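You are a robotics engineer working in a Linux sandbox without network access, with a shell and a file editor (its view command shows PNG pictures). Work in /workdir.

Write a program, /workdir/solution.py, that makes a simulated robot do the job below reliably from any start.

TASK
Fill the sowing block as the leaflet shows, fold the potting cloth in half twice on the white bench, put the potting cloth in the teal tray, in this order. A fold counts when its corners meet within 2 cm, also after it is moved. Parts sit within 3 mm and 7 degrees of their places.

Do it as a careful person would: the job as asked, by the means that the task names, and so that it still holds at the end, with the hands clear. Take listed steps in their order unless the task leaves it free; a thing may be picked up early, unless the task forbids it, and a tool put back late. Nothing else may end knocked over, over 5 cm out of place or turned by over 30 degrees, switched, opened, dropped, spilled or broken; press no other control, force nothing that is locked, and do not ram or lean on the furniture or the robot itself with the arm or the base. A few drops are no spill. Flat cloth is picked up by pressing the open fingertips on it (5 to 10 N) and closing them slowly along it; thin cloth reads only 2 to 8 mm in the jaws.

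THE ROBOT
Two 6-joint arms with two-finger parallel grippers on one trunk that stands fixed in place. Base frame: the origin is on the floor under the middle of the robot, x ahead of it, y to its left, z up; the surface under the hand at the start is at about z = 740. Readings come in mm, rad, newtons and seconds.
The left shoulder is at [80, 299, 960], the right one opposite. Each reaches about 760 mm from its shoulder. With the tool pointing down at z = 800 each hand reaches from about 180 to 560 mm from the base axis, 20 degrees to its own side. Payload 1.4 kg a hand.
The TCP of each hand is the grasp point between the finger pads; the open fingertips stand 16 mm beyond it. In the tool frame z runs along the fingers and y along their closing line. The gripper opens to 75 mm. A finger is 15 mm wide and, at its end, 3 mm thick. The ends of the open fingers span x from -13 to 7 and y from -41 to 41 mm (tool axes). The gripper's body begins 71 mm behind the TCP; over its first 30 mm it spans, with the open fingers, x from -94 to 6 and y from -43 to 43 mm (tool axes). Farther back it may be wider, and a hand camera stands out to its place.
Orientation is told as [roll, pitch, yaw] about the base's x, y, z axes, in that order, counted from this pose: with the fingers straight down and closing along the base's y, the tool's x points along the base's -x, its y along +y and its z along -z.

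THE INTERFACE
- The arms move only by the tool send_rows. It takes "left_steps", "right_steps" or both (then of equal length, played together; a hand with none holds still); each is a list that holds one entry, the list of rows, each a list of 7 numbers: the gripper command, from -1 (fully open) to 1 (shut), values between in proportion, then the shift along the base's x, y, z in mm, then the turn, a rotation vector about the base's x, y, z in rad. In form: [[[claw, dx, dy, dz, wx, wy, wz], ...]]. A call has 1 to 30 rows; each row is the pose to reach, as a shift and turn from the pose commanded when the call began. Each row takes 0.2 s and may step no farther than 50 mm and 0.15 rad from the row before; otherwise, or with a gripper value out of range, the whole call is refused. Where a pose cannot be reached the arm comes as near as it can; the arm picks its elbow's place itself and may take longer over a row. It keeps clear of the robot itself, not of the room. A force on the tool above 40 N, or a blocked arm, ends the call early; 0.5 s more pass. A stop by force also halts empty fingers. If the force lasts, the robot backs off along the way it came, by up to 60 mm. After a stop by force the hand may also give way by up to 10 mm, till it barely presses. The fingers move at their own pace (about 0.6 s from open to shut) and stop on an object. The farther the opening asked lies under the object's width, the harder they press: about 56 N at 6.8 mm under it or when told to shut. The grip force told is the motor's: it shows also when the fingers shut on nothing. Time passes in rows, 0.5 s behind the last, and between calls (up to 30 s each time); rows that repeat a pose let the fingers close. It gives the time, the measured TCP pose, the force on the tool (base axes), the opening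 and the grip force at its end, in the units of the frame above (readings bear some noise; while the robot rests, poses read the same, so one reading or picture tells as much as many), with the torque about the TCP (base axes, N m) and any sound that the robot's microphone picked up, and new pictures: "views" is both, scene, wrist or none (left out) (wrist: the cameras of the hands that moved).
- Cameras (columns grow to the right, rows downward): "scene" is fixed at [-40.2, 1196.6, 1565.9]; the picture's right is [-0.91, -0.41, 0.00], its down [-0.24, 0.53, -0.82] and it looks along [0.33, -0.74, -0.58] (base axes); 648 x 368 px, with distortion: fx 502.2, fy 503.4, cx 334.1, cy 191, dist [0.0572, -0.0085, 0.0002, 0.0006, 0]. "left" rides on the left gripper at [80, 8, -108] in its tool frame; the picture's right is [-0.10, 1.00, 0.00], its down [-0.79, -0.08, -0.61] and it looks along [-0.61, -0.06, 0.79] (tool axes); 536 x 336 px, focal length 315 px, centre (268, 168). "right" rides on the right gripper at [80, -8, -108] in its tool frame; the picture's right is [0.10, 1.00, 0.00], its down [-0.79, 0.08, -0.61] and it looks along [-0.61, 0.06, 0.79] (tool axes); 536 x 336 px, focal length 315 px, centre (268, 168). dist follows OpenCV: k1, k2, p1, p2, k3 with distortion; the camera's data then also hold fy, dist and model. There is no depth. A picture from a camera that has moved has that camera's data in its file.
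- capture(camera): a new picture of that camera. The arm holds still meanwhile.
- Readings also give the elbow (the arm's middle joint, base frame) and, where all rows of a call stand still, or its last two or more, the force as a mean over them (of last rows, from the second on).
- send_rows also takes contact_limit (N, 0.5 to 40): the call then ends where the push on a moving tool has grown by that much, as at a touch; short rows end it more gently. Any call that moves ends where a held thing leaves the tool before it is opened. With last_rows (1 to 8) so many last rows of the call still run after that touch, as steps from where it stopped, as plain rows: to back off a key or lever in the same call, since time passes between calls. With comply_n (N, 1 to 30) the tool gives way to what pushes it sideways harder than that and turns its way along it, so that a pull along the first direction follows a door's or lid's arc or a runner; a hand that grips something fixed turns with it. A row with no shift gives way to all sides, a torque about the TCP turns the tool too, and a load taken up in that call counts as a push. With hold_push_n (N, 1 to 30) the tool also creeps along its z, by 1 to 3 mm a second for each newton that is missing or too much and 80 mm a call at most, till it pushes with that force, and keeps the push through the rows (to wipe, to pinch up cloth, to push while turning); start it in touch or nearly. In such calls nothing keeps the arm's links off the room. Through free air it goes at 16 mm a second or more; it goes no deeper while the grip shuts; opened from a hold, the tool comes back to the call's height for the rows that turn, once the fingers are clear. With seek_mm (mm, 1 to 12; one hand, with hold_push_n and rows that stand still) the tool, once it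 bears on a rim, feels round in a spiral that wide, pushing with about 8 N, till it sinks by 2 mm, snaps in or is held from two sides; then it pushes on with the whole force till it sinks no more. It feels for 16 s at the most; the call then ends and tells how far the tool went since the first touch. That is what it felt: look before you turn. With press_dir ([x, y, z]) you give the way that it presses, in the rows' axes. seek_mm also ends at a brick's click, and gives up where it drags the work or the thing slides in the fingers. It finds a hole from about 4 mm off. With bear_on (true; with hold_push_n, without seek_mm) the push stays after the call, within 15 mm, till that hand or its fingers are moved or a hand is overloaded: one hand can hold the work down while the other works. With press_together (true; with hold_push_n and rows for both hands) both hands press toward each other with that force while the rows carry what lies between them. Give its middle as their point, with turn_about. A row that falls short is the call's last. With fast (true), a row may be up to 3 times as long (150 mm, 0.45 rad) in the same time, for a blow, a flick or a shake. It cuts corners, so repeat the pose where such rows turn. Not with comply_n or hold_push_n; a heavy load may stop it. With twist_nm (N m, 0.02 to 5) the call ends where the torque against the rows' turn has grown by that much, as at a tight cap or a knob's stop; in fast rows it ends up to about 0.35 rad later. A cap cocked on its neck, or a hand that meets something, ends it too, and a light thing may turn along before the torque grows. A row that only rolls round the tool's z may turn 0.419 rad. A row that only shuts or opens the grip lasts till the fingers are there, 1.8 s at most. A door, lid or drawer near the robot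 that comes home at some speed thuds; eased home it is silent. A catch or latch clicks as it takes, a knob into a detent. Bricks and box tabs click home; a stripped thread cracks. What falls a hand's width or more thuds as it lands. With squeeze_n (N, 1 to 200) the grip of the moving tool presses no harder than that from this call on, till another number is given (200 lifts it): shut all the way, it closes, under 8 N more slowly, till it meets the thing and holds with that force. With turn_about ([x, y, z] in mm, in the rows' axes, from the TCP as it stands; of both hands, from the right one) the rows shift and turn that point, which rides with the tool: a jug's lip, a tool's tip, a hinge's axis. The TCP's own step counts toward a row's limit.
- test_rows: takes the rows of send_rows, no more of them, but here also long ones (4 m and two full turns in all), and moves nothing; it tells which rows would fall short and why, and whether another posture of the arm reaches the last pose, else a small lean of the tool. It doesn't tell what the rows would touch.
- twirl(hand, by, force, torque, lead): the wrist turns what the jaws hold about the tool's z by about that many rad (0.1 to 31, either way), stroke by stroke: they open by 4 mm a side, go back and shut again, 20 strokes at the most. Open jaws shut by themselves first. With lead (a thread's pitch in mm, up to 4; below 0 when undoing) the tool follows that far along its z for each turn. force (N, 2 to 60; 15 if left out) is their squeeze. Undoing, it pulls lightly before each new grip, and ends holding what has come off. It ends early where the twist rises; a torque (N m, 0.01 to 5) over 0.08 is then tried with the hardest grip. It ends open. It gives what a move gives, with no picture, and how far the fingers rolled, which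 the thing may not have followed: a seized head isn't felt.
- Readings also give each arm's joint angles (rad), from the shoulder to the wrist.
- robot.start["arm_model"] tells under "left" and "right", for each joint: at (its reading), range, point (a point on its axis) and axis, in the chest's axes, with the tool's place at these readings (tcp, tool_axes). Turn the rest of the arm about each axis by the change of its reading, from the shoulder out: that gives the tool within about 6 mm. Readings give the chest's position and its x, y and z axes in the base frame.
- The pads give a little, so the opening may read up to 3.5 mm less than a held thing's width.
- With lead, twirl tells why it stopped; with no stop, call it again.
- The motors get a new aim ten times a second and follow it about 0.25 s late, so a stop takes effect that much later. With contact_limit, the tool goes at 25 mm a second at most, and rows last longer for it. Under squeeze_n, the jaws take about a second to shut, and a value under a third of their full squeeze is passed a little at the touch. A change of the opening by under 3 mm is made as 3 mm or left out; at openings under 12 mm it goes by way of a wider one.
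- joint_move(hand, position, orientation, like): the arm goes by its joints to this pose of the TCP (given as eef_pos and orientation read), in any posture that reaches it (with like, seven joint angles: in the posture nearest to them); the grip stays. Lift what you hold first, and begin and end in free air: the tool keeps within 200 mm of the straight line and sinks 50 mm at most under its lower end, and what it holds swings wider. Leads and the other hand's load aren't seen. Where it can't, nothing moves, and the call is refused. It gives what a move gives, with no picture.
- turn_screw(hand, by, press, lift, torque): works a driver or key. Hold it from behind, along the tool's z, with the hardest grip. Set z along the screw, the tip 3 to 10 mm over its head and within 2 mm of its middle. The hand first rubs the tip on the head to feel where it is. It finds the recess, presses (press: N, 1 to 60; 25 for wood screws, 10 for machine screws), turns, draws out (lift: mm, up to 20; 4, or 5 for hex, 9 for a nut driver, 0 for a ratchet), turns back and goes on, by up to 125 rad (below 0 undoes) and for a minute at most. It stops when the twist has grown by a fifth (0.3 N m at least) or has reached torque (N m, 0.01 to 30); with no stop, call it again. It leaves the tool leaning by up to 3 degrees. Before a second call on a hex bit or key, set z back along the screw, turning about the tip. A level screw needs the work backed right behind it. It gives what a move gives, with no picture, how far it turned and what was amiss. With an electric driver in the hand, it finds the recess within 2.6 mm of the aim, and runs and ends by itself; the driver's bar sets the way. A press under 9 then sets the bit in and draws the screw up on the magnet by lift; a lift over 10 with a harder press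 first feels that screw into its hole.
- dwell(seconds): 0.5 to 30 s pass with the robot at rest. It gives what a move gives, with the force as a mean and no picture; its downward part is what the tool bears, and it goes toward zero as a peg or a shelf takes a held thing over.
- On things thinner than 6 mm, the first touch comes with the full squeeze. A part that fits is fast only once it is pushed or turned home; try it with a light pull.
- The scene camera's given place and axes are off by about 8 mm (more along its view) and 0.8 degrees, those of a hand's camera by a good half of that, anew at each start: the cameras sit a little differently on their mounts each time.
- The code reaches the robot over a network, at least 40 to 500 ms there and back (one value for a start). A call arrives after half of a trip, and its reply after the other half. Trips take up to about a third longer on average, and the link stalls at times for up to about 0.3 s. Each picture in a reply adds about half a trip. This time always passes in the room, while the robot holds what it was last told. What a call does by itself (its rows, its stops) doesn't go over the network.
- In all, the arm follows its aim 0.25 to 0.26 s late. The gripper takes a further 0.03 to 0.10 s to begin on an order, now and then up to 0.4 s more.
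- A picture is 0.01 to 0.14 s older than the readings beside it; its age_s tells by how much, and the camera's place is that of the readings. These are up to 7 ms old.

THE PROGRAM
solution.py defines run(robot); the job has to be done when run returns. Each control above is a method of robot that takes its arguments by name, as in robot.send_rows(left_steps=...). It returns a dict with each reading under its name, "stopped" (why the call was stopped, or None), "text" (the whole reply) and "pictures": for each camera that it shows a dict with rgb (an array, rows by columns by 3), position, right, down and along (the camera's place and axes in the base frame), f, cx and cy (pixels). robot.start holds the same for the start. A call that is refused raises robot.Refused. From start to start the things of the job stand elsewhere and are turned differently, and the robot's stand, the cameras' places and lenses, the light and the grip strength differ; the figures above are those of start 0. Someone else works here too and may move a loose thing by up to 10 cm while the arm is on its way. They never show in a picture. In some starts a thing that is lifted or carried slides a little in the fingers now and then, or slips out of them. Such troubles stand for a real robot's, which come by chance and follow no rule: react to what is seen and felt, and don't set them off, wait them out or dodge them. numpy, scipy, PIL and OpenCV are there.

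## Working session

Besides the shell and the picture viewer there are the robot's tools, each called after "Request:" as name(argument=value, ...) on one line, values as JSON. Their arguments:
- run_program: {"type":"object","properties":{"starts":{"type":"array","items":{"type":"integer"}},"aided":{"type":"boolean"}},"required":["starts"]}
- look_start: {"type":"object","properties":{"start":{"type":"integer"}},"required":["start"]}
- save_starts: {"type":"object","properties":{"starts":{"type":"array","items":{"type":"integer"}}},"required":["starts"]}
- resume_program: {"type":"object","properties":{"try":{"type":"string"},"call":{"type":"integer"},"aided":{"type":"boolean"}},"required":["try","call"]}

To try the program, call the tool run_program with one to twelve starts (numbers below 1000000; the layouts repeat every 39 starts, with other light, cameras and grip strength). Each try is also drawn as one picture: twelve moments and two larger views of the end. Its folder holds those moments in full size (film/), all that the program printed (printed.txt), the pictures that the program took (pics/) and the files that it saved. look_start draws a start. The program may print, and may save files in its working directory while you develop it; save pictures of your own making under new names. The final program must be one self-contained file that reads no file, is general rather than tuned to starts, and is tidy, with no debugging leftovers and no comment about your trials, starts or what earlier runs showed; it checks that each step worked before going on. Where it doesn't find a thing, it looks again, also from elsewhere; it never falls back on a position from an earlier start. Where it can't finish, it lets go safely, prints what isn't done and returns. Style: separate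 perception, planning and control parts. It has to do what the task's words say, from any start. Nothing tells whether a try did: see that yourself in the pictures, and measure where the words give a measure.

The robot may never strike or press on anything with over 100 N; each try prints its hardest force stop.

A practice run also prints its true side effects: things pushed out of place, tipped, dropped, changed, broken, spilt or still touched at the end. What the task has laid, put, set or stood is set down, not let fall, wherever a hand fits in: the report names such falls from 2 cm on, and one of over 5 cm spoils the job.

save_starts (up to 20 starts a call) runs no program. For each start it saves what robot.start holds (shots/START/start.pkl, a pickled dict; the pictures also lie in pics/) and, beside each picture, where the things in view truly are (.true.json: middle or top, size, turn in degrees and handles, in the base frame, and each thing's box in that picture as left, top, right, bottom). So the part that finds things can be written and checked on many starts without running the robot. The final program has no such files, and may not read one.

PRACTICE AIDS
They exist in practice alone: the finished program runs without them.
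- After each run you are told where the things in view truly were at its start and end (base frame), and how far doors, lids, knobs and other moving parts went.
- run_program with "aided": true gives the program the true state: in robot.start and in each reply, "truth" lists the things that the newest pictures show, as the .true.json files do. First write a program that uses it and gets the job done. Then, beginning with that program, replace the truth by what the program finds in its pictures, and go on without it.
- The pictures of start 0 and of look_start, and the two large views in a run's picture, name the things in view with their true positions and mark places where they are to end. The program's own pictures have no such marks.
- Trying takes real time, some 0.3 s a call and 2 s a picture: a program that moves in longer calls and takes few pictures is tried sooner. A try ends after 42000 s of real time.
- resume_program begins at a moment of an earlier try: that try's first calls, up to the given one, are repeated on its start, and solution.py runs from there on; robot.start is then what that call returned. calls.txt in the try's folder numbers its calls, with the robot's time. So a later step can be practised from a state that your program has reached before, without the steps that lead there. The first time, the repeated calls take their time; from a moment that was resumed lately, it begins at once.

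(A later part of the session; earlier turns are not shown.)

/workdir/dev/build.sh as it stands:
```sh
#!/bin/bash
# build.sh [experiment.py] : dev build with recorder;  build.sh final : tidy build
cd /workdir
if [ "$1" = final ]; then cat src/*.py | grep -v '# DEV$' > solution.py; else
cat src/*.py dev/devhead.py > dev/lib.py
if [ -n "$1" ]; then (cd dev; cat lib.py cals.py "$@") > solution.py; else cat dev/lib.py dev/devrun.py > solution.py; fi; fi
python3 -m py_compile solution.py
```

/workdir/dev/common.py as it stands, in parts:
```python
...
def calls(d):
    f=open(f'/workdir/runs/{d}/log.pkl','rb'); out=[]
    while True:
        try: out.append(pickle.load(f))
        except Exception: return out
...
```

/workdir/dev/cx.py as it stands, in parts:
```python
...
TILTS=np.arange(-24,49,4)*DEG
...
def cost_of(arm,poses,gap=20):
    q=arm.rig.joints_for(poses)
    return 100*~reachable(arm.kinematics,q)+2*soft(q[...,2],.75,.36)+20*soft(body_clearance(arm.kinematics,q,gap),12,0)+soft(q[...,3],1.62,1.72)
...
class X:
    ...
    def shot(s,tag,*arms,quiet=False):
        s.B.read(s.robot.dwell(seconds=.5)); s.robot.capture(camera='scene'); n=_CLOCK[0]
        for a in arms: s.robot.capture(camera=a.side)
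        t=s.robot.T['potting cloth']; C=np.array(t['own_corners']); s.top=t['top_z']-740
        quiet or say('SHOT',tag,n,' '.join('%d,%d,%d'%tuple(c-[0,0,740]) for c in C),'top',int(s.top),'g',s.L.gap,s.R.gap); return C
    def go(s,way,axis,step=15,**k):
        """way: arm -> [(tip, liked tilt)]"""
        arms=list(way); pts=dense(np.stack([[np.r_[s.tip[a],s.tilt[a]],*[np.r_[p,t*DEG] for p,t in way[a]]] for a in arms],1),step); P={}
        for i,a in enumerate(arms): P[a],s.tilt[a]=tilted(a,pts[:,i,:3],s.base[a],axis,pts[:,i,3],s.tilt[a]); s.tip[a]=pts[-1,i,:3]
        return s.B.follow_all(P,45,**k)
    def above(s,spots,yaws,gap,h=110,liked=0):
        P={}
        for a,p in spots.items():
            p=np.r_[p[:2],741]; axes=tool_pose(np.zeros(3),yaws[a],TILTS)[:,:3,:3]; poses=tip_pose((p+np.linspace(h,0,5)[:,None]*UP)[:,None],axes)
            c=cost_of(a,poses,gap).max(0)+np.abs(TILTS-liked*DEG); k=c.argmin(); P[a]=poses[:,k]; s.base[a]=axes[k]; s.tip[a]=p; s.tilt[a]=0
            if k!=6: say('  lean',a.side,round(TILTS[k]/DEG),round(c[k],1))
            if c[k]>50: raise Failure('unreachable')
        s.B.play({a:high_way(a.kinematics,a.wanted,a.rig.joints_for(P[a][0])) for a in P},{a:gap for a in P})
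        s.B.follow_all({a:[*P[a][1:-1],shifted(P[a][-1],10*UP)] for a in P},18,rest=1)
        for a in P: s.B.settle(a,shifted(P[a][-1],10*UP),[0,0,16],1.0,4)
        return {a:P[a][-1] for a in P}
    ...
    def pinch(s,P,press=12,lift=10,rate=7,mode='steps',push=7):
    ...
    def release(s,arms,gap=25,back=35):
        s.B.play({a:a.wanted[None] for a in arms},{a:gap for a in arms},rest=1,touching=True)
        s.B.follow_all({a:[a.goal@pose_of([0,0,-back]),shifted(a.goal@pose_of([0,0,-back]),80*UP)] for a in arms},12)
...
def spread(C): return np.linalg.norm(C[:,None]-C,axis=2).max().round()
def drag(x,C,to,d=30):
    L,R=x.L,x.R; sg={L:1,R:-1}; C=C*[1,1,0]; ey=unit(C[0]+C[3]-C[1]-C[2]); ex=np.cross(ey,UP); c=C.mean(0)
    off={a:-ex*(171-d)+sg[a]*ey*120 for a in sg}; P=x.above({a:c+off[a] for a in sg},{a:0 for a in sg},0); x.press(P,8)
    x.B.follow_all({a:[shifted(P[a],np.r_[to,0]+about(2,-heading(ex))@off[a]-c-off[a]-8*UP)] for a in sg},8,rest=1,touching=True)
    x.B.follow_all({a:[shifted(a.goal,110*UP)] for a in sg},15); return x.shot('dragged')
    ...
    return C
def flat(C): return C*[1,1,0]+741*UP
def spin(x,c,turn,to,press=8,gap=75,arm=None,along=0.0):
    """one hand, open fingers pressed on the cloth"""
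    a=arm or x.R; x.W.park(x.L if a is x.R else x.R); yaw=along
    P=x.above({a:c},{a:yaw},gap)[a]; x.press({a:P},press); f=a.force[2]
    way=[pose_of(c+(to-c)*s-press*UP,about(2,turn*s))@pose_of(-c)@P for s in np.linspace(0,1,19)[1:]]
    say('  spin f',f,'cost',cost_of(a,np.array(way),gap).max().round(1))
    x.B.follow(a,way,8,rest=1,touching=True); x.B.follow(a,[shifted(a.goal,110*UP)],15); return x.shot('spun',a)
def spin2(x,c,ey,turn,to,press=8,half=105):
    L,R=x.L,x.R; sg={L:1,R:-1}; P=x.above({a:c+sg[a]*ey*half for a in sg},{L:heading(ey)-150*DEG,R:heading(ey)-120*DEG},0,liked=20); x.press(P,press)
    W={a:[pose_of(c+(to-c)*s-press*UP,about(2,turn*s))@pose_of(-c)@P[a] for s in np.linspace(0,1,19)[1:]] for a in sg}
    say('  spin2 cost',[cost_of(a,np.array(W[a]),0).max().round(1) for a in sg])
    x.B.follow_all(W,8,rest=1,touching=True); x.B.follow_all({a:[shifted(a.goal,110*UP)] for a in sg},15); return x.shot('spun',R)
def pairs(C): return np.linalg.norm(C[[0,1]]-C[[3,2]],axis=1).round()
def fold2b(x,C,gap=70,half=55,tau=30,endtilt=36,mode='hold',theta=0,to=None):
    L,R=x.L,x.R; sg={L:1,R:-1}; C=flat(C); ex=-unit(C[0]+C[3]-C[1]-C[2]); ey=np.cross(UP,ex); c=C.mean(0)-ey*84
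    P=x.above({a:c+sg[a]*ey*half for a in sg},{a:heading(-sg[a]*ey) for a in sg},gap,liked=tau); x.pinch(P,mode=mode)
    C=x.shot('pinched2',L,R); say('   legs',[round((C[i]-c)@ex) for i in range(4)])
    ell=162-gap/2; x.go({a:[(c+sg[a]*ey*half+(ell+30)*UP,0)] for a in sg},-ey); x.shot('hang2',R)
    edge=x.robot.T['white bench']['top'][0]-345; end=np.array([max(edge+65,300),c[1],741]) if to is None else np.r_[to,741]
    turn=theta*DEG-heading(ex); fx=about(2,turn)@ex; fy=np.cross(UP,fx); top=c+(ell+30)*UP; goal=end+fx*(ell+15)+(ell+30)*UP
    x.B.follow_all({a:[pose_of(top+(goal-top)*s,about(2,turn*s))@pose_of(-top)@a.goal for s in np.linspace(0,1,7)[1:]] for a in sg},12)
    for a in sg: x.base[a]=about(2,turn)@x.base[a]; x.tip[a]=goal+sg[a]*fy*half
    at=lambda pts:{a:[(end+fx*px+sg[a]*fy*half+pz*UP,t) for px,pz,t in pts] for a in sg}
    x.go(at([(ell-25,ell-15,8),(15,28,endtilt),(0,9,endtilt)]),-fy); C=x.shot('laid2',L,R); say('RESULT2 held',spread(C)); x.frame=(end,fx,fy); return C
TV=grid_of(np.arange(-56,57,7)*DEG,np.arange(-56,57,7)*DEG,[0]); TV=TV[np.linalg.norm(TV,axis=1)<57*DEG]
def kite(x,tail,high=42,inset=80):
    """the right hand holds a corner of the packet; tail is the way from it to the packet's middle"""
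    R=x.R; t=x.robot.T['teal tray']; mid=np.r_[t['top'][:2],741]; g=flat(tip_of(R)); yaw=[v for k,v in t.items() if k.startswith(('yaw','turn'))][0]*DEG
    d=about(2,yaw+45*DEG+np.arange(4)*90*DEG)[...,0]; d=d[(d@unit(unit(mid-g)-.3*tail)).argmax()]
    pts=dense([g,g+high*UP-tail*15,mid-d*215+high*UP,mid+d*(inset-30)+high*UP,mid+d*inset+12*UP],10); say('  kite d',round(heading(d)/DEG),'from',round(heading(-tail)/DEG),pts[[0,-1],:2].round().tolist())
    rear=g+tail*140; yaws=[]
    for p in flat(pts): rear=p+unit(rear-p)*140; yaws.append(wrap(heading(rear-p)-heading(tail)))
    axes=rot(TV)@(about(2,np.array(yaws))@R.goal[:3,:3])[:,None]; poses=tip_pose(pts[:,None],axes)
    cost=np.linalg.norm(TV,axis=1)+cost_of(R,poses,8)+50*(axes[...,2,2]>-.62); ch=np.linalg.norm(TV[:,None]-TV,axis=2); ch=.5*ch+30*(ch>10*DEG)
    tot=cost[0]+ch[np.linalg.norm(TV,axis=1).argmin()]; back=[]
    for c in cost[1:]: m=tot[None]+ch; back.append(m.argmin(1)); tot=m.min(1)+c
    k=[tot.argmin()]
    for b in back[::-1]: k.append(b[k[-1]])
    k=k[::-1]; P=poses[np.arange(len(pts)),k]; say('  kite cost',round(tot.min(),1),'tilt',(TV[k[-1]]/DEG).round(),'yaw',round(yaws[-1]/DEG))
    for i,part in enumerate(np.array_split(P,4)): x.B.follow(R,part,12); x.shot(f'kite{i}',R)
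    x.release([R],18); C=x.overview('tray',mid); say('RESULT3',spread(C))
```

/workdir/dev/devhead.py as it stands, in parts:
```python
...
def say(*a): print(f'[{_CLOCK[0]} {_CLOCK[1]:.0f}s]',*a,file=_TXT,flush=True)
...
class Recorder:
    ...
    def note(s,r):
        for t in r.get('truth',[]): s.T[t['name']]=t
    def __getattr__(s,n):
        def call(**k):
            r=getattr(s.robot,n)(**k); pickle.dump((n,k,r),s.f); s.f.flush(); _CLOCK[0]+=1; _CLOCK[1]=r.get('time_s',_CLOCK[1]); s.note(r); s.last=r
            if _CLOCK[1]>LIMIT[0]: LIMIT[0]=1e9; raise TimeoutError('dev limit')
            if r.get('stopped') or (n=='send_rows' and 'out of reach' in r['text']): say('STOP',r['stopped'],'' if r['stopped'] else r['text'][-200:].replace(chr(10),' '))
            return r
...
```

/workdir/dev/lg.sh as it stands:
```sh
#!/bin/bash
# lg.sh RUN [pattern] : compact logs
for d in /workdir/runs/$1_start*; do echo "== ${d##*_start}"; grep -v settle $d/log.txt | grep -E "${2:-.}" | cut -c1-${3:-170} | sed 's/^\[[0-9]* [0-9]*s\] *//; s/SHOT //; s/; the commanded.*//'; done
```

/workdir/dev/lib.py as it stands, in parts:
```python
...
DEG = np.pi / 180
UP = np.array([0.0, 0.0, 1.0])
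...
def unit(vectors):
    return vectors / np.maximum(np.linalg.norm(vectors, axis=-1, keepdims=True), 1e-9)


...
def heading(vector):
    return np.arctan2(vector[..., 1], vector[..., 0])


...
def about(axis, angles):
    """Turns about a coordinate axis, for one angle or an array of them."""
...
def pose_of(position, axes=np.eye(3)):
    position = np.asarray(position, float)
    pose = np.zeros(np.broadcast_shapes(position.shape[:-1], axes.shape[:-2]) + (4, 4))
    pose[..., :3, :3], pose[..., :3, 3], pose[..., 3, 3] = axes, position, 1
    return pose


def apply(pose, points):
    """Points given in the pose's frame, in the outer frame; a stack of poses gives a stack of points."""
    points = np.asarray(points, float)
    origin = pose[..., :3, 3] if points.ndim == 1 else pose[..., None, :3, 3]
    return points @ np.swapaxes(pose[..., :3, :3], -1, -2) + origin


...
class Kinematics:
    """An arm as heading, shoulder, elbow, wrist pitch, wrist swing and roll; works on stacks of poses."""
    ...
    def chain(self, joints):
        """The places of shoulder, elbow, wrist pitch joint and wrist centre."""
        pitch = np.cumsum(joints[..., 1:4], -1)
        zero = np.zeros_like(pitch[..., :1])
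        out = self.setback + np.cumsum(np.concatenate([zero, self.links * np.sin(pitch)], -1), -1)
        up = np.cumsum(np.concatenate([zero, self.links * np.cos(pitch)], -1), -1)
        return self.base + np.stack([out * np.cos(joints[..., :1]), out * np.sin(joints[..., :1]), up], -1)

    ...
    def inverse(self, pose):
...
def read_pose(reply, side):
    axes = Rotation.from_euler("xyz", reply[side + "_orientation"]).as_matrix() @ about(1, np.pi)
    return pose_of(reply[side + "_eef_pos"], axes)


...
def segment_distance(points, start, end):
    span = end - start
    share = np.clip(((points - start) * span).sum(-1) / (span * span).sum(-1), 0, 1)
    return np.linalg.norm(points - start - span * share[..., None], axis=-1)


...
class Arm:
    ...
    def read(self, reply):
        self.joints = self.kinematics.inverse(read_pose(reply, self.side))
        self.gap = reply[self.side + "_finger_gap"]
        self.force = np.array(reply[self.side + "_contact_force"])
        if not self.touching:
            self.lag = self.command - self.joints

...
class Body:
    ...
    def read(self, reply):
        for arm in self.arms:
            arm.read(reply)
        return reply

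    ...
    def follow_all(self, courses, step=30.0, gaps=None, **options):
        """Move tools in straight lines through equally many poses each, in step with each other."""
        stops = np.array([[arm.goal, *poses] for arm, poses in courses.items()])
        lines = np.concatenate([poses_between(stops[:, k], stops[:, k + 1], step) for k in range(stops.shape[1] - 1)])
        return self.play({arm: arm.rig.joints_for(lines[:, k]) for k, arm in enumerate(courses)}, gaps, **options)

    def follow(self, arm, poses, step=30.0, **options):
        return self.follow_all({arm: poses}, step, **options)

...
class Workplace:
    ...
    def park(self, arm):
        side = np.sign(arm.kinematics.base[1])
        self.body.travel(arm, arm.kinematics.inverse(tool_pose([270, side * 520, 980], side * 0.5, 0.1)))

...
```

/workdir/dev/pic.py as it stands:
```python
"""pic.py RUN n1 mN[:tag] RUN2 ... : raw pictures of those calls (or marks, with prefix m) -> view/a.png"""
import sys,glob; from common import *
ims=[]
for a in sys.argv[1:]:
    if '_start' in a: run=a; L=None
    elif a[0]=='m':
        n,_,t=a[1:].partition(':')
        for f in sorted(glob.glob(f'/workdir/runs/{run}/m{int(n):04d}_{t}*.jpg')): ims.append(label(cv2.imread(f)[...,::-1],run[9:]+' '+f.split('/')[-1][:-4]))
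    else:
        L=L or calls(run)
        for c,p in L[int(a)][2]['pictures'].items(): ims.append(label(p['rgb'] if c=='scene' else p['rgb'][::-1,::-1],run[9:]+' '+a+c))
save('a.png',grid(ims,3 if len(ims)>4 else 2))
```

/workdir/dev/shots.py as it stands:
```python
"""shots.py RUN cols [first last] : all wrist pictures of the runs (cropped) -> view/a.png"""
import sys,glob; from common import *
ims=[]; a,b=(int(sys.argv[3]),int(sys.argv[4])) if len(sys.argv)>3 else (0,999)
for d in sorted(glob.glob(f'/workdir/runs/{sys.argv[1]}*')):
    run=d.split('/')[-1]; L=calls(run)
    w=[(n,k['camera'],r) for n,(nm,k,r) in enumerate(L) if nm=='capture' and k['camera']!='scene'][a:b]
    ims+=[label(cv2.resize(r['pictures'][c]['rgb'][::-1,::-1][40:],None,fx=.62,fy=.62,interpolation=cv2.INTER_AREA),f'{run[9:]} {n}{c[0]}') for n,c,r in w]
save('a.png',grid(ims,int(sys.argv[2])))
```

View /workdir/view/a.png

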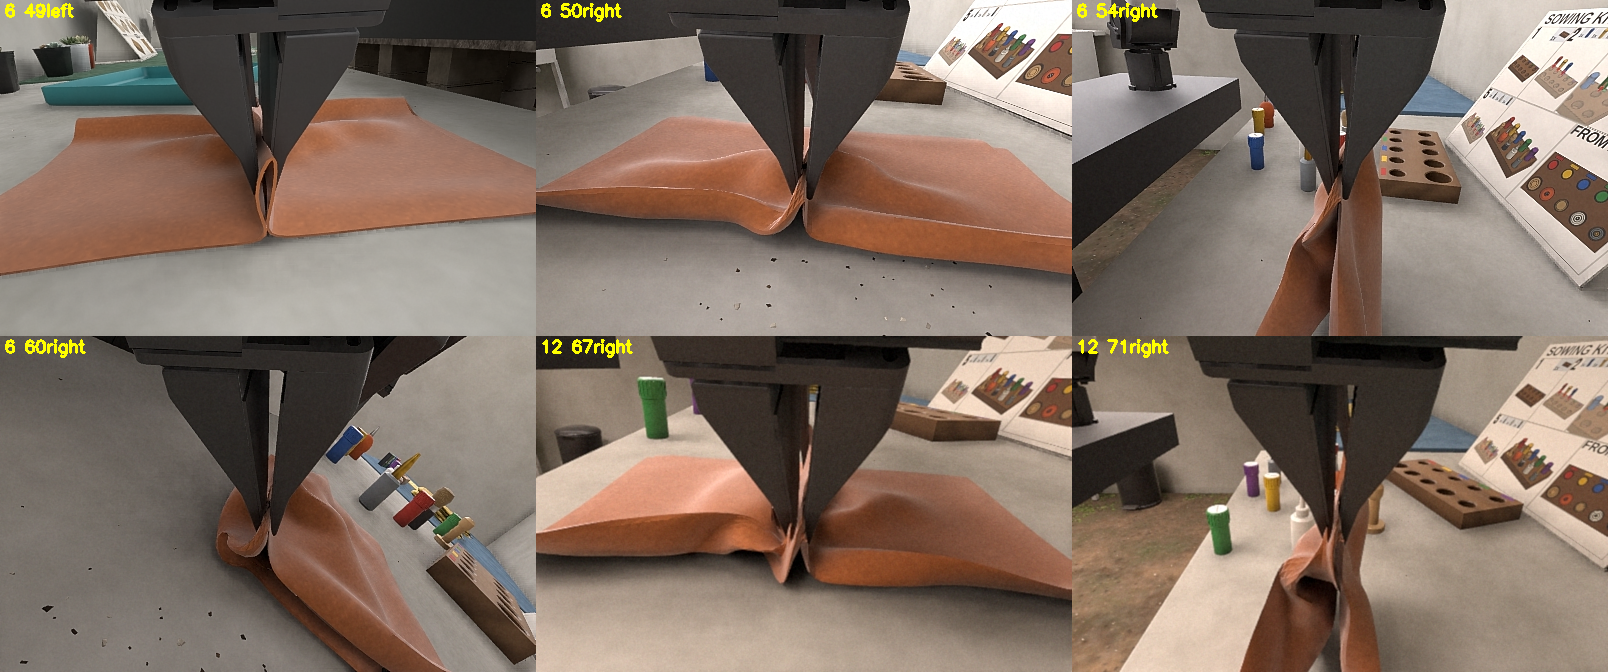

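```bash
cd /workdir/dev; python3 pic.py 029_start12 66 76 82 029_start6 59 65 27; cat > t32.py <<'E'
from lib import *; from common import calls
def segd(a,b,c,d):
    s=np.linspace(0,1,21)[:,None]; P=a+(b-a)*s; return segment_distance(P,c,d).min()
for run,ns in (('029_start6',(17,28,44,56)),('029_start16',(3,25)),('029_start30',(40,48)),('029_start13',(55,))):
    L=calls(run); K={s:Kinematics(L[0][2],s) for s in('left','right')}
    for n in ns:
        r=L[n][2]
        if 'text' not in r or 'left_eef_pos' not in r: continue
        P={s:read_pose(r,s) for s in K}; ch={s:np.r_[K[s].chain(K[s].inverse(P[s])),[apply(P[s],[-44,0,-90])],[P[s][:3,3]]] for s in K}
        print(run,n,'other arm' in r['text'],{s:ch[s][2:].round().astype(int).tolist() for s in K})
print(K['left'].hand,K['left'].links)
E
python3 t32.py
```

```text
029_start6 17 True {'left': [[175, 50, 994], [183, 32, 923], [225, 32, 859], [275, 75, 784]], 'right': [[189, -151, 995], [205, -132, 926], [242, -131, 858], [285, -173, 779]]}
029_start6 28 True {'left': [[163, 49, 1014], [170, 32, 943], [212, 31, 879], [262, 74, 804]], 'right': [[181, -151, 1011], [197, -132, 941], [233, -131, 874], [276, -174, 794]]}
029_start6 44 False {'left': [[368, 52, 996], [389, 36, 927], [389, -4, 862], [396, -14, 763]], 'right': [[365, -169, 992], [384, -161, 921], [386, -120, 857], [385, -109, 757]]}
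029_start6 56 False {'left': [[215, 48, 1003], [235, 14, 940], [263, -16, 876], [279, -18, 777]], 'right': [[234, -214, 958], [271, -196, 896], [284, -144, 842], [329, -109, 760]]}
029_start16 3 True {'left': [[377, 16, 1114], [376, 16, 1040], [374, 15, 964], [363, 57, 874]], 'right': [[366, -140, 1127], [370, -138, 1054], [374, -134, 977], [372, -174, 885]]}
029_start16 25 True {'left': [[194, -18, 995], [198, -26, 922], [229, -22, 853], [261, 26, 771]], 'right': [[162, -212, 991], [188, -188, 926], [227, -180, 861], [282, -213, 784]]}
029_start30 40 True {'left': [[430, 57, 1141], [428, 58, 1067], [416, 45, 993], [428, 63, 896]], 'right': [[315, -52, 1101], [310, -57, 1027], [301, -59, 951], [251, -78, 867]]}
029_start30 48 True {'left': [[430, 56, 1141], [428, 58, 1067], [417, 44, 993], [429, 62, 896]], 'right': [[315, -53, 1098], [310, -57, 1025], [302, -59, 949], [252, -78, 864]]}
029_start13 55 True {'left': [[365, -41, 1043], [377, -55, 971], [396, -62, 897], [378, -61, 799]], 'right': [[465, -165, 1099], [486, -158, 1029], [496, -121, 962], [498, -114, 862]]}
[ 43.99  -0.09 166.35] [263.95 252.27  73.94]
```

View /workdir/view/a.png

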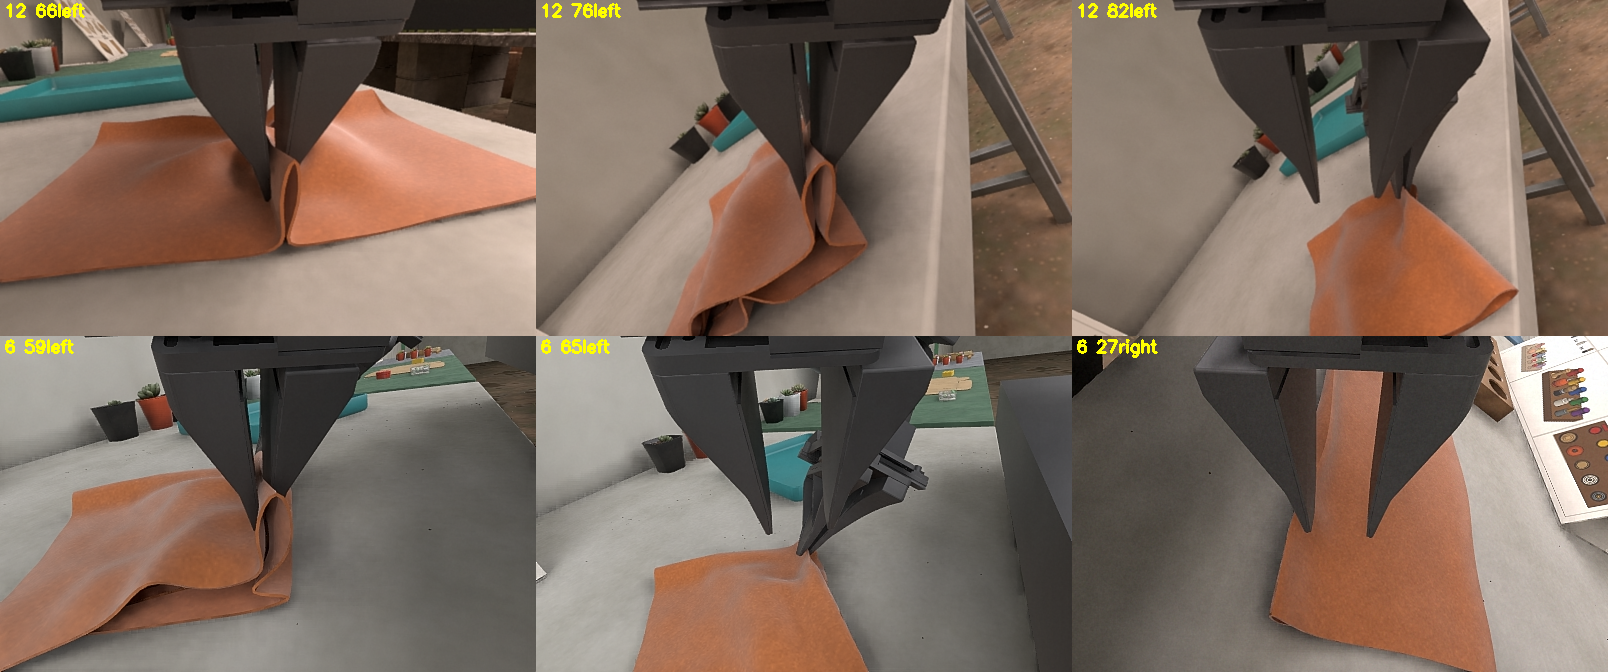

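```bash
cd /workdir/dev; python3 - <<'E'
s=open('devhead.py').read()
s=s.replace("s.T[t['name']]=t","s.T.setdefault(t['name'],{}).update(t)")
s=s.replace("say('STOP',r['stopped'],'' if r['stopped'] else r['text'][-200:].replace(chr(10),' '))","say('STOP',r['stopped'] or [l[:5]+l[l.find('(row'):] for l in r['text'].split(chr(10)) if 'out of reach' in l])")
open('devhead.py','w').write(s)
s=open('cx.py').read()
a=s.index('def drag('); b=s.index('def flat(')
s=s[:a]+s[b:]
a=s.index('def spin2('); b=s.index('def pairs(')
s=s[:a]+s[b:]
a=s.index('def fold2b('); b=s.index('TV=grid_of')
s=s[:a]+'''def lift_fold(x,tag,c,ex,half,gaps,length,tau,to,theta=0,endtilt=36,mode='hold',skim=50,slope=37,tail=20,zend=8,stretch=0):
    L,R=x.L,x.R; sg={L:1,R:-1}; ey=np.cross(UP,ex); gap=dict(zip((L,R),gaps))
    P=x.above({a:c+sg[a]*ey*half for a in sg},{a:heading(-sg[a]*ey) for a in sg},gap,liked=tau); x.pinch(P,mode=mode)
    C=x.shot('pinched'+tag,L,R); say('   legs',[round((C[i]-c)@ex) for i in range(4)])
    ell=length-max(gaps)/2; half+=stretch; dz={a:(max(gaps)-gap[a])/2 for a in sg}; high=ell+45
    x.go({a:[(c+sg[a]*ey*half+(high+dz[a])*UP,0)] for a in sg},-ey)
    end=np.r_[to,741]; turn=theta*DEG-heading(ex); fx=about(2,turn)@ex; fy=np.cross(UP,fx); top=c+high*UP; run=tail+(ell-25-22)/np.tan(slope*DEG)
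    x.B.follow_all({a:[pose_of(top,about(2,turn*s))@pose_of(-top)@a.goal for s in np.linspace(0,1,7)[1:]] for a in sg},12)
    for a in sg: x.base[a]=about(2,turn)@x.base[a]; x.tip[a]=top+sg[a]*fy*half+dz[a]*UP
    at=lambda pts:{a:[(end+fx*(px-dz[a]*(pz<40))+sg[a]*fy*half+(pz+dz[a]*(pz>40))*UP,t) for px,pz,t in pts] for a in sg}
    x.go(at([(run+skim+30,high,0)]),-fy); x.shot('hang'+tag,R)
    x.go(at([(run+skim+30,ell+10,0),(run+skim,ell-20,4),(run,ell-25,12),(tail,22,endtilt),(0,zend,endtilt)]),-fy); C=x.shot('laid'+tag,L,R); x.frame=(end,fx,fy); return C
def frame_of(C): C=flat(C); ey=unit(C[0]+C[3]-C[1]-C[2]); return C.mean(0),np.cross(ey,UP),ey
'''+s[b:]
s=s.replace("c=cost_of(a,poses,gap).max(0)","c=cost_of(a,poses,gap[a]).max(0)").replace("P={}\n        for a,p in spots.items():","P={}; gap=gap if isinstance(gap,dict) else {a:gap for a in spots}\n        for a,p in spots.items():").replace("for a in P},{a:gap for a in P})","for a in P},gap)")
s=s.replace("            if k!=6: say('  lean'","            if abs(TILTS[k]/DEG-liked)>3: say('  lean'")
s=s.replace("    for i,part in enumerate(np.array_split(P,4)): x.B.follow(R,part,12); x.shot(f'kite{i}',R)","    for i,part in enumerate(np.array_split(P,3)): x.B.follow(R,part,12); x.shot(f'kite{i}',R)")
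open('cx.py','w').write(s)
E
cat > x6.py <<'E'
V={6:dict(y=-70),12:dict(y=-90,off=95,half=64),16:dict(y=-80,off=72),13:dict(y=-40,gaps=(62,62)),30:dict(y=-62,gaps=(70,48)),11:dict(y=-80,mode='steps',stretch=4)}
def run(robot):
    x=X(robot); v=dict(V[x.W.number]); say(v); y=v.pop('y'); edge=x.robot.T['white bench']['top'][0]-345; X1=max(edge+35,285)
    try:
        c,ex,ey=frame_of(x.shot('start')); to=np.array([max(edge+175,390),y,741]); C=spin(x,c-ex*40,-heading(ex),to-[40,0,0],along=20*DEG); c,ex,ey=frame_of(C)
        lift_fold(x,'1',c,ex,132,(48,48),171,12,[X1,y]); x.release([x.L,x.R]); C=x.shot('fold1',x.R); c,ex,ey=frame_of(C); say('RESULT1',np.round([(C[0]-C[3])@ex,(C[0]-C[3])@ey,(C[1]-C[2])@ex,(C[1]-C[2])@ey]))
        C=spin(x,c-ex*84,90*DEG-heading(ex),np.array([max(edge+175,380),y,741]),along=heading(ex)-10*DEG); say('RESULT spin',pairs(C),round(heading(C[0]-C[1])/DEG))
        c,ex,ey=frame_of(C); C=lift_fold(x,'2',c-ex*v.pop('off',84),-ey,v.pop('half',55),v.pop('gaps',(70,70)),162,28,[max(X1,310),y],theta=10,**v); say('RESULT2 held',spread(C))
        x.release([x.L]); C=x.shot('left off',x.L); say('RESULT2 one',spread(C)); x.W.park(x.L); end,fx,fy=x.frame; kite(x,unit(fx+fy))
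    except Exception: say('FAILED',traceback.format_exc()[-200:]); x.shot('end',x.R)
E
./build.sh cx.py x6.py
```

```text
(no output)
```

Request:
run_program(starts=[6,16,30,12,13,11], aided=true)

```text
start 6: the program ran to its end; ended at 161 s after 98 calls; force stops 0; side effects: none; picture: runs/030_start6/film.png
truly, at the start (base frame, mm): sowing block middle [507.0, 291.0, 754.0], turned 82.0 degrees; red seed tube middle [374.0, 280.0, 769.0], turned -150.0 degrees; yellow seed tube middle [202.0, 419.0, 769.0], turned -90.0 degrees; blue seed tube middle [238.0, 252.0, 769.0], turned 122.0 degrees; green seed tube middle [447.0, 540.0, 769.0], turned 35.0 degrees; purple seed tube middle [292.0, 488.0, 769.0], turned -60.0 degrees; soil tamper middle [458.0, 467.0, 775.0], turned 24.0 degrees; dust blower middle [205.0, 484.0, 782.0], turned 3.0 degrees; leaf brush middle [390.0, 346.0, 781.0], turned -120.0 degrees; dropper bottle middle [319.0, 289.0, 780.0], turned 119.0 degrees; seedling dibber middle [331.0, 183.0, 784.0], turned -120.0 degrees; potting cloth middle [368.0, -44.0, 741.0], its own corners [[191.0, 123.0, 742.0], [193.0, -200.0, 741.0], [536.0, -204.0, 741.0], [534.0, 119.0, 741.0]], 100% lying open; white bench top [498.0, 0.0, 740.0], turned -90.0 degrees; teal tray top [467.0, -382.0, 744.0], turned -116.0 degrees
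truly, at the end (base frame, mm): sowing block middle [507.0, 291.0, 754.0], turned 82.0 degrees; red seed tube middle [374.0, 280.0, 769.0], turned -150.0 degrees; yellow seed tube middle [202.0, 419.0, 769.0], turned -90.0 degrees; blue seed tube middle [238.0, 252.0, 769.0], turned 122.0 degrees; green seed tube middle [447.0, 540.0, 769.0], turned 35.0 degrees; purple seed tube middle [292.0, 488.0, 769.0], turned -60.0 degrees; soil tamper middle [458.0, 467.0, 775.0], turned 24.0 degrees; dust blower middle [205.0, 484.0, 782.0], turned 3.0 degrees; leaf brush middle [390.0, 346.0, 781.0], turned -120.0 degrees; dropper bottle middle [319.0, 289.0, 780.0], turned 119.0 degrees; seedling dibber middle [331.0, 183.0, 784.0], turned -120.0 degrees; potting cloth middle [406.0, -130.0, 752.0], its own corners [[499.0, -93.0, 741.0], [553.0, -129.0, 762.0], [402.0, -7.0, 744.0], [404.0, -31.0, 741.0]], 32% lying open; teal tray top [467.0, -382.0, 744.0], turned -116.0 degrees; teal tray middle [467.0, -382.0, 752.0], turned -116.0 degrees

start 16: the program ran to its end; ended at 154 s after 93 calls; force stops 0; side effects: potting cloth is still touched; picture: runs/030_start16/film.png
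truly, at the start (base frame, mm): sowing block middle [499.0, 247.0, 754.0], turned -96.0 degrees; red seed tube middle [197.0, 170.0, 769.0], turned -68.0 degrees; yellow seed tube middle [308.0, 392.0, 769.0], turned 50.0 degrees; blue seed tube middle [356.0, 390.0, 769.0], turned -172.0 degrees; green seed tube middle [210.0, 452.0, 769.0], turned -107.0 degrees; purple seed tube middle [184.0, 294.0, 769.0], turned -54.0 degrees; soil tamper middle [307.0, 143.0, 775.0], turned 129.0 degrees; dust blower middle [359.0, 301.0, 782.0], turned -43.0 degrees; leaf brush middle [221.0, 356.0, 781.0], turned 102.0 degrees; dropper bottle middle [277.0, 293.0, 780.0], turned -9.0 degrees; seedling dibber middle [312.0, 219.0, 784.0], turned -116.0 degrees; potting cloth middle [379.0, -95.0, 741.0], its own corners [[187.0, 54.0, 742.0], [221.0, -268.0, 741.0], [562.0, -238.0, 741.0], [528.0, 84.0, 741.0]], 100% lying open; white bench top [498.0, -50.0, 740.0], turned -90.0 degrees; teal tray top [497.0, -458.0, 744.0], turned -101.0 degrees
truly, at the end (base frame, mm): sowing block middle [499.0, 247.0, 754.0], turned -96.0 degrees; red seed tube middle [197.0, 170.0, 769.0], turned -68.0 degrees; yellow seed tube middle [308.0, 392.0, 769.0], turned 50.0 degrees; green seed tube middle [210.0, 452.0, 769.0], turned -107.0 degrees; purple seed tube middle [184.0, 294.0, 769.0], turned -54.0 degrees; soil tamper middle [307.0, 143.0, 775.0], turned 129.0 degrees; dust blower middle [359.0, 301.0, 782.0], turned -43.0 degrees; leaf brush middle [221.0, 356.0, 781.0], turned 102.0 degrees; dropper bottle middle [277.0, 293.0, 780.0], turned -9.0 degrees; seedling dibber middle [312.0, 219.0, 784.0], turned -116.0 degrees; potting cloth middle [374.0, -187.0, 751.0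], its own corners [[405.0, -80.0, 742.0], [402.0, -79.0, 743.0], [375.0, -74.0, 742.0], [375.0, -93.0, 741.0]], 26% lying open; white bench top [498.0, -50.0, 740.0], turned -90.0 degrees; teal tray top [497.0, -458.0, 744.0], turned -101.0 degrees; teal tray middle [497.0, -458.0, 752.0], turned -101.0 degrees

start 30: the program ran to its end; ended at 48 s after 33 calls; force stops 1, the hardest at 41 N; side effects: cloth tray is still touched; potting cloth is still touched; picture: runs/030_start30/film.png
truly, at the start (base frame, mm): sowing block middle [552.0, 238.0, 754.0], turned -86.0 degrees; red seed tube middle [283.0, 139.0, 769.0], turned -175.0 degrees; yellow seed tube middle [307.0, 356.0, 769.0], turned -33.0 degrees; blue seed tube middle [349.0, 302.0, 769.0], turned -23.0 degrees; green seed tube middle [221.0, 277.0, 769.0], turned -140.0 degrees; purple seed tube middle [436.0, 447.0, 769.0], turned 103.0 degrees; soil tamper middle [375.0, 125.0, 775.0], turned -121.0 degrees; dust blower middle [440.0, 375.0, 782.0], turned -112.0 degrees; leaf brush middle [372.0, 508.0, 781.0], turned -68.0 degrees; dropper bottle middle [287.0, 218.0, 780.0], turned -93.0 degrees; seedling dibber middle [404.0, 199.0, 784.0], turned 92.0 degrees; potting cloth middle [474.0, -86.0, 741.0], its own corners [[271.0, 48.0, 742.0], [330.0, -271.0, 741.0], [667.0, -215.0, 741.0], [609.0, 104.0, 741.0]], 100% lying open; white bench top [548.0, -50.0, 740.0], turned -90.0 degrees; teal tray top [526.0, -365.0, 744.0], turned -91.0 degrees
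truly, at the end (base frame, mm): sowing block middle [552.0, 238.0, 754.0], turned -86.0 degrees; red seed tube middle [283.0, 139.0, 769.0], turned -175.0 degrees; yellow seed tube middle [307.0, 356.0, 769.0], turned -33.0 degrees; blue seed tube middle [349.0, 302.0, 769.0], turned -23.0 degrees; green seed tube middle [221.0, 277.0, 769.0], turned -140.0 degrees; purple seed tube middle [436.0, 447.0, 769.0], turned 103.0 degrees; soil tamper middle [375.0, 125.0, 775.0], turned -121.0 degrees; dust blower middle [440.0, 375.0, 782.0], turned -112.0 degrees; leaf brush middle [372.0, 508.0, 781.0], turned -68.0 degrees; dropper bottle middle [287.0, 218.0, 780.0], turned -93.0 degrees; seedling dibber middle [404.0, 199.0, 784.0], turned 92.0 degrees; potting cloth middle [428.0, -70.0, 744.0], its own corners [[228.0, 51.0, 742.0], [360.0, -244.0, 741.0], [583.0, -219.0, 741.0], [563.0, 103.0, 741.0]], 87% lying open; white bench top [548.0, -50.0, 740.0], turned -90.0 degrees; teal tray middle [526.0, -335.0, 752.0], turned -97.0 degrees; sowing leaflet middle [782.0, 161.0, 873.0], turned -90.0 degrees; potted blunt-leaved haworthia middle [828.0, -390.0, 778.0], turned -95.0 degrees

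start 12: the program ran to its end; ended at 145 s after 99 calls; force stops 0; side effects: none; picture: runs/030_start12/film.png
truly, at the start (base frame, mm): sowing block middle [676.0, 299.0, 754.0], turned -73.0 degrees; red seed tube middle [481.0, 439.0, 769.0], turned 110.0 degrees; yellow seed tube middle [379.0, 232.0, 769.0], turned 161.0 degrees; blue seed tube middle [474.0, 162.0, 769.0], turned 109.0 degrees; green seed tube middle [332.0, 110.0, 769.0], turned 102.0 degrees; purple seed tube middle [336.0, 291.0, 769.0], turned 71.0 degrees; soil tamper middle [529.0, 166.0, 775.0], turned 84.0 degrees; dust blower middle [478.0, 251.0, 782.0], turned -126.0 degrees; leaf brush middle [537.0, 346.0, 781.0], turned -121.0 degrees; dropper bottle middle [431.0, 111.0, 780.0], turned -172.0 degrees; seedling dibber middle [367.0, 346.0, 784.0], turned 129.0 degrees; potting cloth middle [532.0, -103.0, 741.0], its own corners [[341.0, 47.0, 742.0], [373.0, -275.0, 741.0], [714.0, -247.0, 741.0], [682.0, 75.0, 741.0]], 100% lying open; white bench top [648.0, -50.0, 740.0], turned -90.0 degrees; teal tray top [624.0, -404.0, 744.0], turned -89.0 degrees
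truly, at the end (base frame, mm): sowing block middle [676.0, 299.0, 754.0], turned -73.0 degrees; red seed tube middle [481.0, 439.0, 769.0], turned 110.0 degrees; green seed tube middle [325.0, 108.0, 752.0], turned 115.0 degrees; soil tamper middle [529.0, 166.0, 775.0], turned 84.0 degrees; dust blower middle [478.0, 251.0, 782.0], turned -126.0 degrees; leaf brush middle [537.0, 346.0, 781.0], turned -121.0 degrees; seedling dibber middle [367.0, 346.0, 784.0], turned 129.0 degrees; potting cloth middle [430.0, -142.0, 753.0], its own corners [[486.0, -85.0, 741.0], [555.0, -112.0, 743.0], [442.0, -6.0, 741.0], [403.0, -79.0, 741.0]], 33% lying open; white bench top [648.0, -50.0, 740.0], turned -90.0 degrees; teal tray top [624.0, -404.0, 744.0], turned -89.0 degrees; teal tray middle [624.0, -404.0, 752.0], turned -89.0 degrees

start 13: the program ran to its end; ended at 164 s after 89 calls; force stops 0; side effects: potting cloth is still touched; picture: runs/030_start13/film.png
truly, at the start (base frame, mm): sowing block middle [623.0, 280.0, 754.0], turned -88.0 degrees; red seed tube middle [672.0, 474.0, 769.0], turned 107.0 degrees; yellow seed tube middle [474.0, 239.0, 769.0], turned 177.0 degrees; blue seed tube middle [526.0, 207.0, 769.0], turned 41.0 degrees; green seed tube middle [496.0, 316.0, 769.0], turned -158.0 degrees; purple seed tube middle [453.0, 480.0, 769.0], turned 36.0 degrees; soil tamper middle [341.0, 192.0, 775.0], turned -159.0 degrees; dust blower middle [434.0, 379.0, 782.0], turned -24.0 degrees; leaf brush middle [400.0, 163.0, 781.0], turned -118.0 degrees; dropper bottle middle [465.0, 160.0, 780.0], turned 138.0 degrees; seedling dibber middle [386.0, 468.0, 784.0], turned -163.0 degrees; potting cloth middle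 [562.0, -51.0, 741.0], its own corners [[371.0, 99.0, 742.0], [403.0, -223.0, 741.0], [744.0, -195.0, 741.0], [712.0, 127.0, 741.0]], 100% lying open; white bench top [648.0, 0.0, 740.0], turned -90.0 degrees; teal tray top [611.0, -352.0, 744.0], turned -95.0 degrees
truly, at the end (base frame, mm): sowing block middle [623.0, 280.0, 754.0], turned -88.0 degrees; red seed tube middle [672.0, 474.0, 769.0], turned 107.0 degrees; yellow seed tube middle [474.0, 239.0, 769.0], turned 177.0 degrees; blue seed tube middle [526.0, 207.0, 769.0], turned 41.0 degrees; green seed tube middle [496.0, 316.0, 769.0], turned -158.0 degrees; purple seed tube middle [453.0, 480.0, 769.0], turned 36.0 degrees; soil tamper middle [341.0, 192.0, 775.0], turned -159.0 degrees; dust blower middle [434.0, 379.0, 782.0], turned -24.0 degrees; leaf brush middle [400.0, 163.0, 781.0], turned -118.0 degrees; dropper bottle middle [465.0, 160.0, 780.0], turned 138.0 degrees; potting cloth middle [424.0, -95.0, 754.0], its own corners [[456.0, 14.0, 741.0], [473.0, 4.0, 741.0], [398.0, 15.0, 743.0], [400.0, 4.0, 741.0]], 26% lying open; white bench top [648.0, 0.0, 740.0], turned -90.0 degrees; teal tray top [611.0, -352.0, 744.0], turned -95.0 degrees; teal tray middle [611.0, -352.0, 752.0], turned -95.0 degrees

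start 11: the program ran to its end; ended at 52 s after 29 calls; force stops 0; side effects: potting cloth is still touched; picture: runs/030_start11/film.png
truly, at the start (base frame, mm): sowing block middle [598.0, 337.0, 754.0], turned -72.0 degrees; red seed tube middle [437.0, 446.0, 769.0], turned 99.0 degrees; yellow seed tube middle [401.0, 359.0, 769.0], turned -3.0 degrees; blue seed tube middle [552.0, 142.0, 769.0], turned 13.0 degrees; green seed tube middle [464.0, 218.0, 769.0], turned -7.0 degrees; purple seed tube middle [344.0, 147.0, 769.0], turned 26.0 degrees; soil tamper middle [332.0, 318.0, 775.0], turned -93.0 degrees; dust blower middle [287.0, 375.0, 782.0], turned 103.0 degrees; leaf brush middle [390.0, 304.0, 781.0], turned -36.0 degrees; dropper bottle middle [473.0, 120.0, 780.0], turned 164.0 degrees; seedling dibber middle [300.0, 211.0, 784.0], turned 17.0 degrees; potting cloth middle [457.0, -96.0, 741.0], its own corners [[272.0, 62.0, 742.0], [291.0, -261.0, 741.0], [634.0, -247.0, 741.0], [614.0, 76.0, 741.0]], 100% lying open; white bench top [598.0, -50.0, 740.0], turned -90.0 degrees; teal tray top [582.0, -432.0, 744.0], turned -78.0 degrees
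truly, at the end (base frame, mm): sowing block middle [598.0, 337.0, 754.0], turned -72.0 degrees; red seed tube middle [437.0, 446.0, 769.0], turned 99.0 degrees; yellow seed tube middle [401.0, 359.0, 769.0], turned -3.0 degrees; blue seed tube middle [552.0, 142.0, 769.0], turned 13.0 degrees; green seed tube middle [464.0, 218.0, 769.0], turned -7.0 degrees; purple seed tube middle [344.0, 147.0, 769.0], turned 26.0 degrees; soil tamper middle [332.0, 318.0, 775.0], turned -93.0 degrees; dust blower middle [287.0, 375.0, 782.0], turned 103.0 degrees; leaf brush middle [390.0, 304.0, 781.0], turned -36.0 degrees; dropper bottle middle [473.0, 120.0, 780.0], turned 164.0 degrees; seedling dibber middle [300.0, 211.0, 784.0], turned 17.0 degrees; potting cloth middle [442.0, -83.0, 742.0], its own corners [[296.0, 94.0, 742.0], [268.0, -229.0, 741.0], [598.0, -245.0, 741.0], [590.0, 78.0, 741.0]], 95% lying open; white bench top [598.0, -50.0, 740.0], turned -90.0 degrees; teal tray middle [582.0, -432.0, 752.0], turned -78.0 degrees
```

```bash
cd /workdir/dev; ./lg.sh 030 'RESULT|legs|kite |FAILED|Failure|STOP|tilts|lean|laid2|tray|pinch f' 130
```

```text
== 11
pinch f [ 5. 10.] off [[3, -2, 2], [1, 1, 3]] gap [2.3, 0.0] [2.3, 0.0]
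FAILED in pinch
    if not all(a.gap>.7 for a in P): s.shot('missed',*P); raise Failure('missed')
<run_path>.Failure: missed
== 12
lean right 12 0.2
lean left 24 0.2
pinch f [5. 6.] off [[1, -1, 1], [1, -1, 2]] gap [2.2, 2.1] [2.2, 2.1]
legs [-142, -148, 153, 156]
RESULT1 [ 2.  7. -0.  6.]
RESULT spin [8. 7.] 171
lean left 40 0.2
STOP stopped in row 7 (right hand): the held thing left the tool
pinch f [4. 7.] off [[3, -6, 3], [0, -1, 0]] gap [1.7, 2.3] [1.7, 2.3]
legs [-129, 182, 186, -112]
laid2 72 492,-79,1 552,-133,1 508,13,1 440,-30,5 top 40 g 1.6 2.3
RESULT2 held 152.0
RESULT2 one 149.0
kite d -44 from -125 [[359.0, -155.0], [682.0, -460.0]]
kite cost 4037.1 tilt [-21. -35.   0.] yaw 77
STOP ['right(row 22: joint 6 at its end (1 is at the shoulder); short by 7.0 mm and 0.105 rad)']
STOP ['right(row 1: joint 6 at its end (1 is at the shoulder); short by 9.0 mm and 0.105 rad)']
STOP ['right(row 1: joint 6 at its end (1 is at the shoulder); short by 11.0 mm and 0.052 rad)']
tray 98 486,-85,1 555,-112,3 442,-6,1 403,-79,1 top 45 g 24.6 0.0
RESULT3 156.0
== 13
lean right 20 0.3
pinch f [6. 7.] off [[1, -1, 0], [0, 1, 1]] gap [2.3, 2.1] [2.3, 2.1]
legs [-146, -146, 155, 154]
RESULT1 [4. 7. 0. 6.]
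RESULT spin [8. 6.] 174
STOP stopped in row 7 (left hand): the held thing left the tool
pinch f [5. 6.] off [[2, -2, 1], [5, 2, 2]] gap [2.1, 3.0] [2.1, 3.0]
legs [-139, 165, 155, -130]
laid2 69 525,20,1 531,2,1 480,57,3 477,49,1 top 36 g 2.1 3.3
RESULT2 held 75.0
RESULT2 one 75.0
kite d -50 from -125 [[361.0, -95.0], [662.0, -413.0]]
kite cost 3820.2 tilt [-21. -49.   0.] yaw 72
STOP ['right(row 23: joint 6 at its end (1 is at the shoulder); short by 6.0 mm and 0.07 rad)']
STOP ['right(row 1: joint 6 at its end (1 is at the shoulder); short by 9.0 mm and 0.105 rad)']
FAILED    return self._answer()
== 16
pinch f [8. 9.] off [[1, -1, 2], [2, 0, 0]] gap [2.4, 2.4] [2.4, 2.2]
legs [-149, -147, 154, 152]
RESULT1 [ 1.  8. -0.  6.]
RESULT spin [8. 7.] 174
pinch f [ 7. 13.] off [[5, -8, 4], [1, 3, 0]] gap [3.0, 3.0] [3.0, 3.0]
legs [-123, 142, 135, -113]
laid2 73 463,-8,2 460,-6,3 440,12,2 430,-3,1 top 35 g 3.0 3.0
RESULT2 held 33.0
RESULT2 one 33.0
kite d -56 from -125 [[326.0, -138.0], [542.0, -524.0]]
kite cost 1923.8 tilt [  7. -56.   0.] yaw 65
STOP ['right(row 26: joint 6 at its end (1 is at the shoulder); short by 3.0 mm and 0.087 rad)']
STOP ['right(row 1: joint 6 at its end (1 is at the shoulder); short by 6.0 mm and 0.087 rad)']
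FAILED    return self._answer()
== 30
STOP stopped in row 3 (right hand): the force on the tool passed its limit at 41 N (the readings are from after the stop)
pinch f [-1.  4.] off [[0, 0, 3], [-9, -3, 24]] gap [0.0, 1.6] [0.0, 1.6]
FAILED in pinch
    if not all(a.gap>.7 for a in P): s.shot('missed',*P); raise Failure('missed')
<run_path>.Failure: missed
== 6
pinch f [ 8. 10.] off [[0, -1, 2], [1, 0, 0]] gap [2.2, 2.1] [2.2, 2.1]
legs [-146, -149, 154, 153]
RESULT1 [ 1.  6.  3. -7.]
RESULT spin [6. 6.] 167
pinch f [5. 9.] off [[2, -2, 3], [3, 5, 1]] gap [8.1, 6.2] [8.0, 2.8]
legs [-129, 152, 142, -116]
laid2 71 476,-128,1 506,-178,22 457,4,4 442,-15,1 top 41 g 7.6 2.9
RESULT2 held 189.0
RESULT2 one 189.0
kite d -71 from -125 [[322.0, -130.0], [493.0, -458.0]]
kite cost 3089.9 tilt [-14.  -7.   0.] yaw 52
STOP ['right(row 24: joint 6 at its end (1 is at the shoulder); short by 7.0 mm and 0.087 rad)']
STOP ['right(row 1: joint 6 at its end (1 is at the shoulder); short by 6.0 mm and 0.07 rad)']
STOP ['right(row 1: joint 6 at its end (1 is at the shoulder); short by 11.0 mm and 0.087 rad)']
tray 97 499,-93,1 553,-129,22 402,-7,4 404,-31,1 top 53 g 24.6 0.0
RESULT3 195.0
```

```bash
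cd /workdir/dev; ./lg.sh 030 'start|spun|missed|pinched2' 120 | head -24; python3 shots.py 030_start[13][01] 4
```

```text
== 11
start 2 272,62,2 291,-261,1 634,-247,1 614,76,1 top 3 g 74.9 74.9
spun 11 263,75,2 279,-248,1 617,-240,1 606,80,1 top 2 g 74.9 74.9
missed 24 296,94,2 268,-229,1 598,-245,1 591,78,1 top 17 g 2.3 0.0
    if not all(a.gap>.7 for a in P): s.shot('missed',*P); raise Failure('missed')
<run_path>.Failure: missed
== 12
start 2 341,47,2 373,-275,1 714,-247,1 682,75,1 top 3 g 75.0 75.0
spun 11 323,74,2 324,-250,1 666,-253,1 665,67,1 top 3 g 75.0 75.0
spun 47 328,18,1 647,-31,1 654,-31,3 335,15,3 top 18 g 25.2 75.0
pinched2 61 363,10,1 666,-65,1 670,-65,3 380,7,2 top 26 g 1.7 2.3
== 13
start 2 371,99,2 403,-223,1 744,-195,1 712,127,1 top 3 g 75.0 75.0
spun 11 323,127,2 326,-197,1 667,-199,1 665,121,1 top 3 g 75.0 75.0
spun 47 322,61,1 644,25,1 650,25,3 328,56,3 top 18 g 25.4 74.7
pinched2 58 347,53,1 648,9,1 639,19,3 356,50,3 top 25 g 2.1 3.0
== 16
start 2 187,54,2 221,-268,1 562,-238,1 528,84,1 top 3 g 75.1 75.1
spun 12 203,70,2 218,-248,1 559,-239,1 540,84,1 top 2 g 75.1 75.1
spun 53 228,22,1 548,-14,1 555,-14,3 236,20,3 top 18 g 25.4 75.1
pinched2 62 271,27,1 533,-13,1 526,-8,3 280,23,3 top 36 g 3.0 3.0
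== 30
start 2 271,48,2 330,-271,1 667,-215,1 609,104,1 top 8 g 75.1 75.1
spun 11 225,62,2 331,-243,1 574,-221,1 564,101,1 top 43 g 75.1 75.1
```

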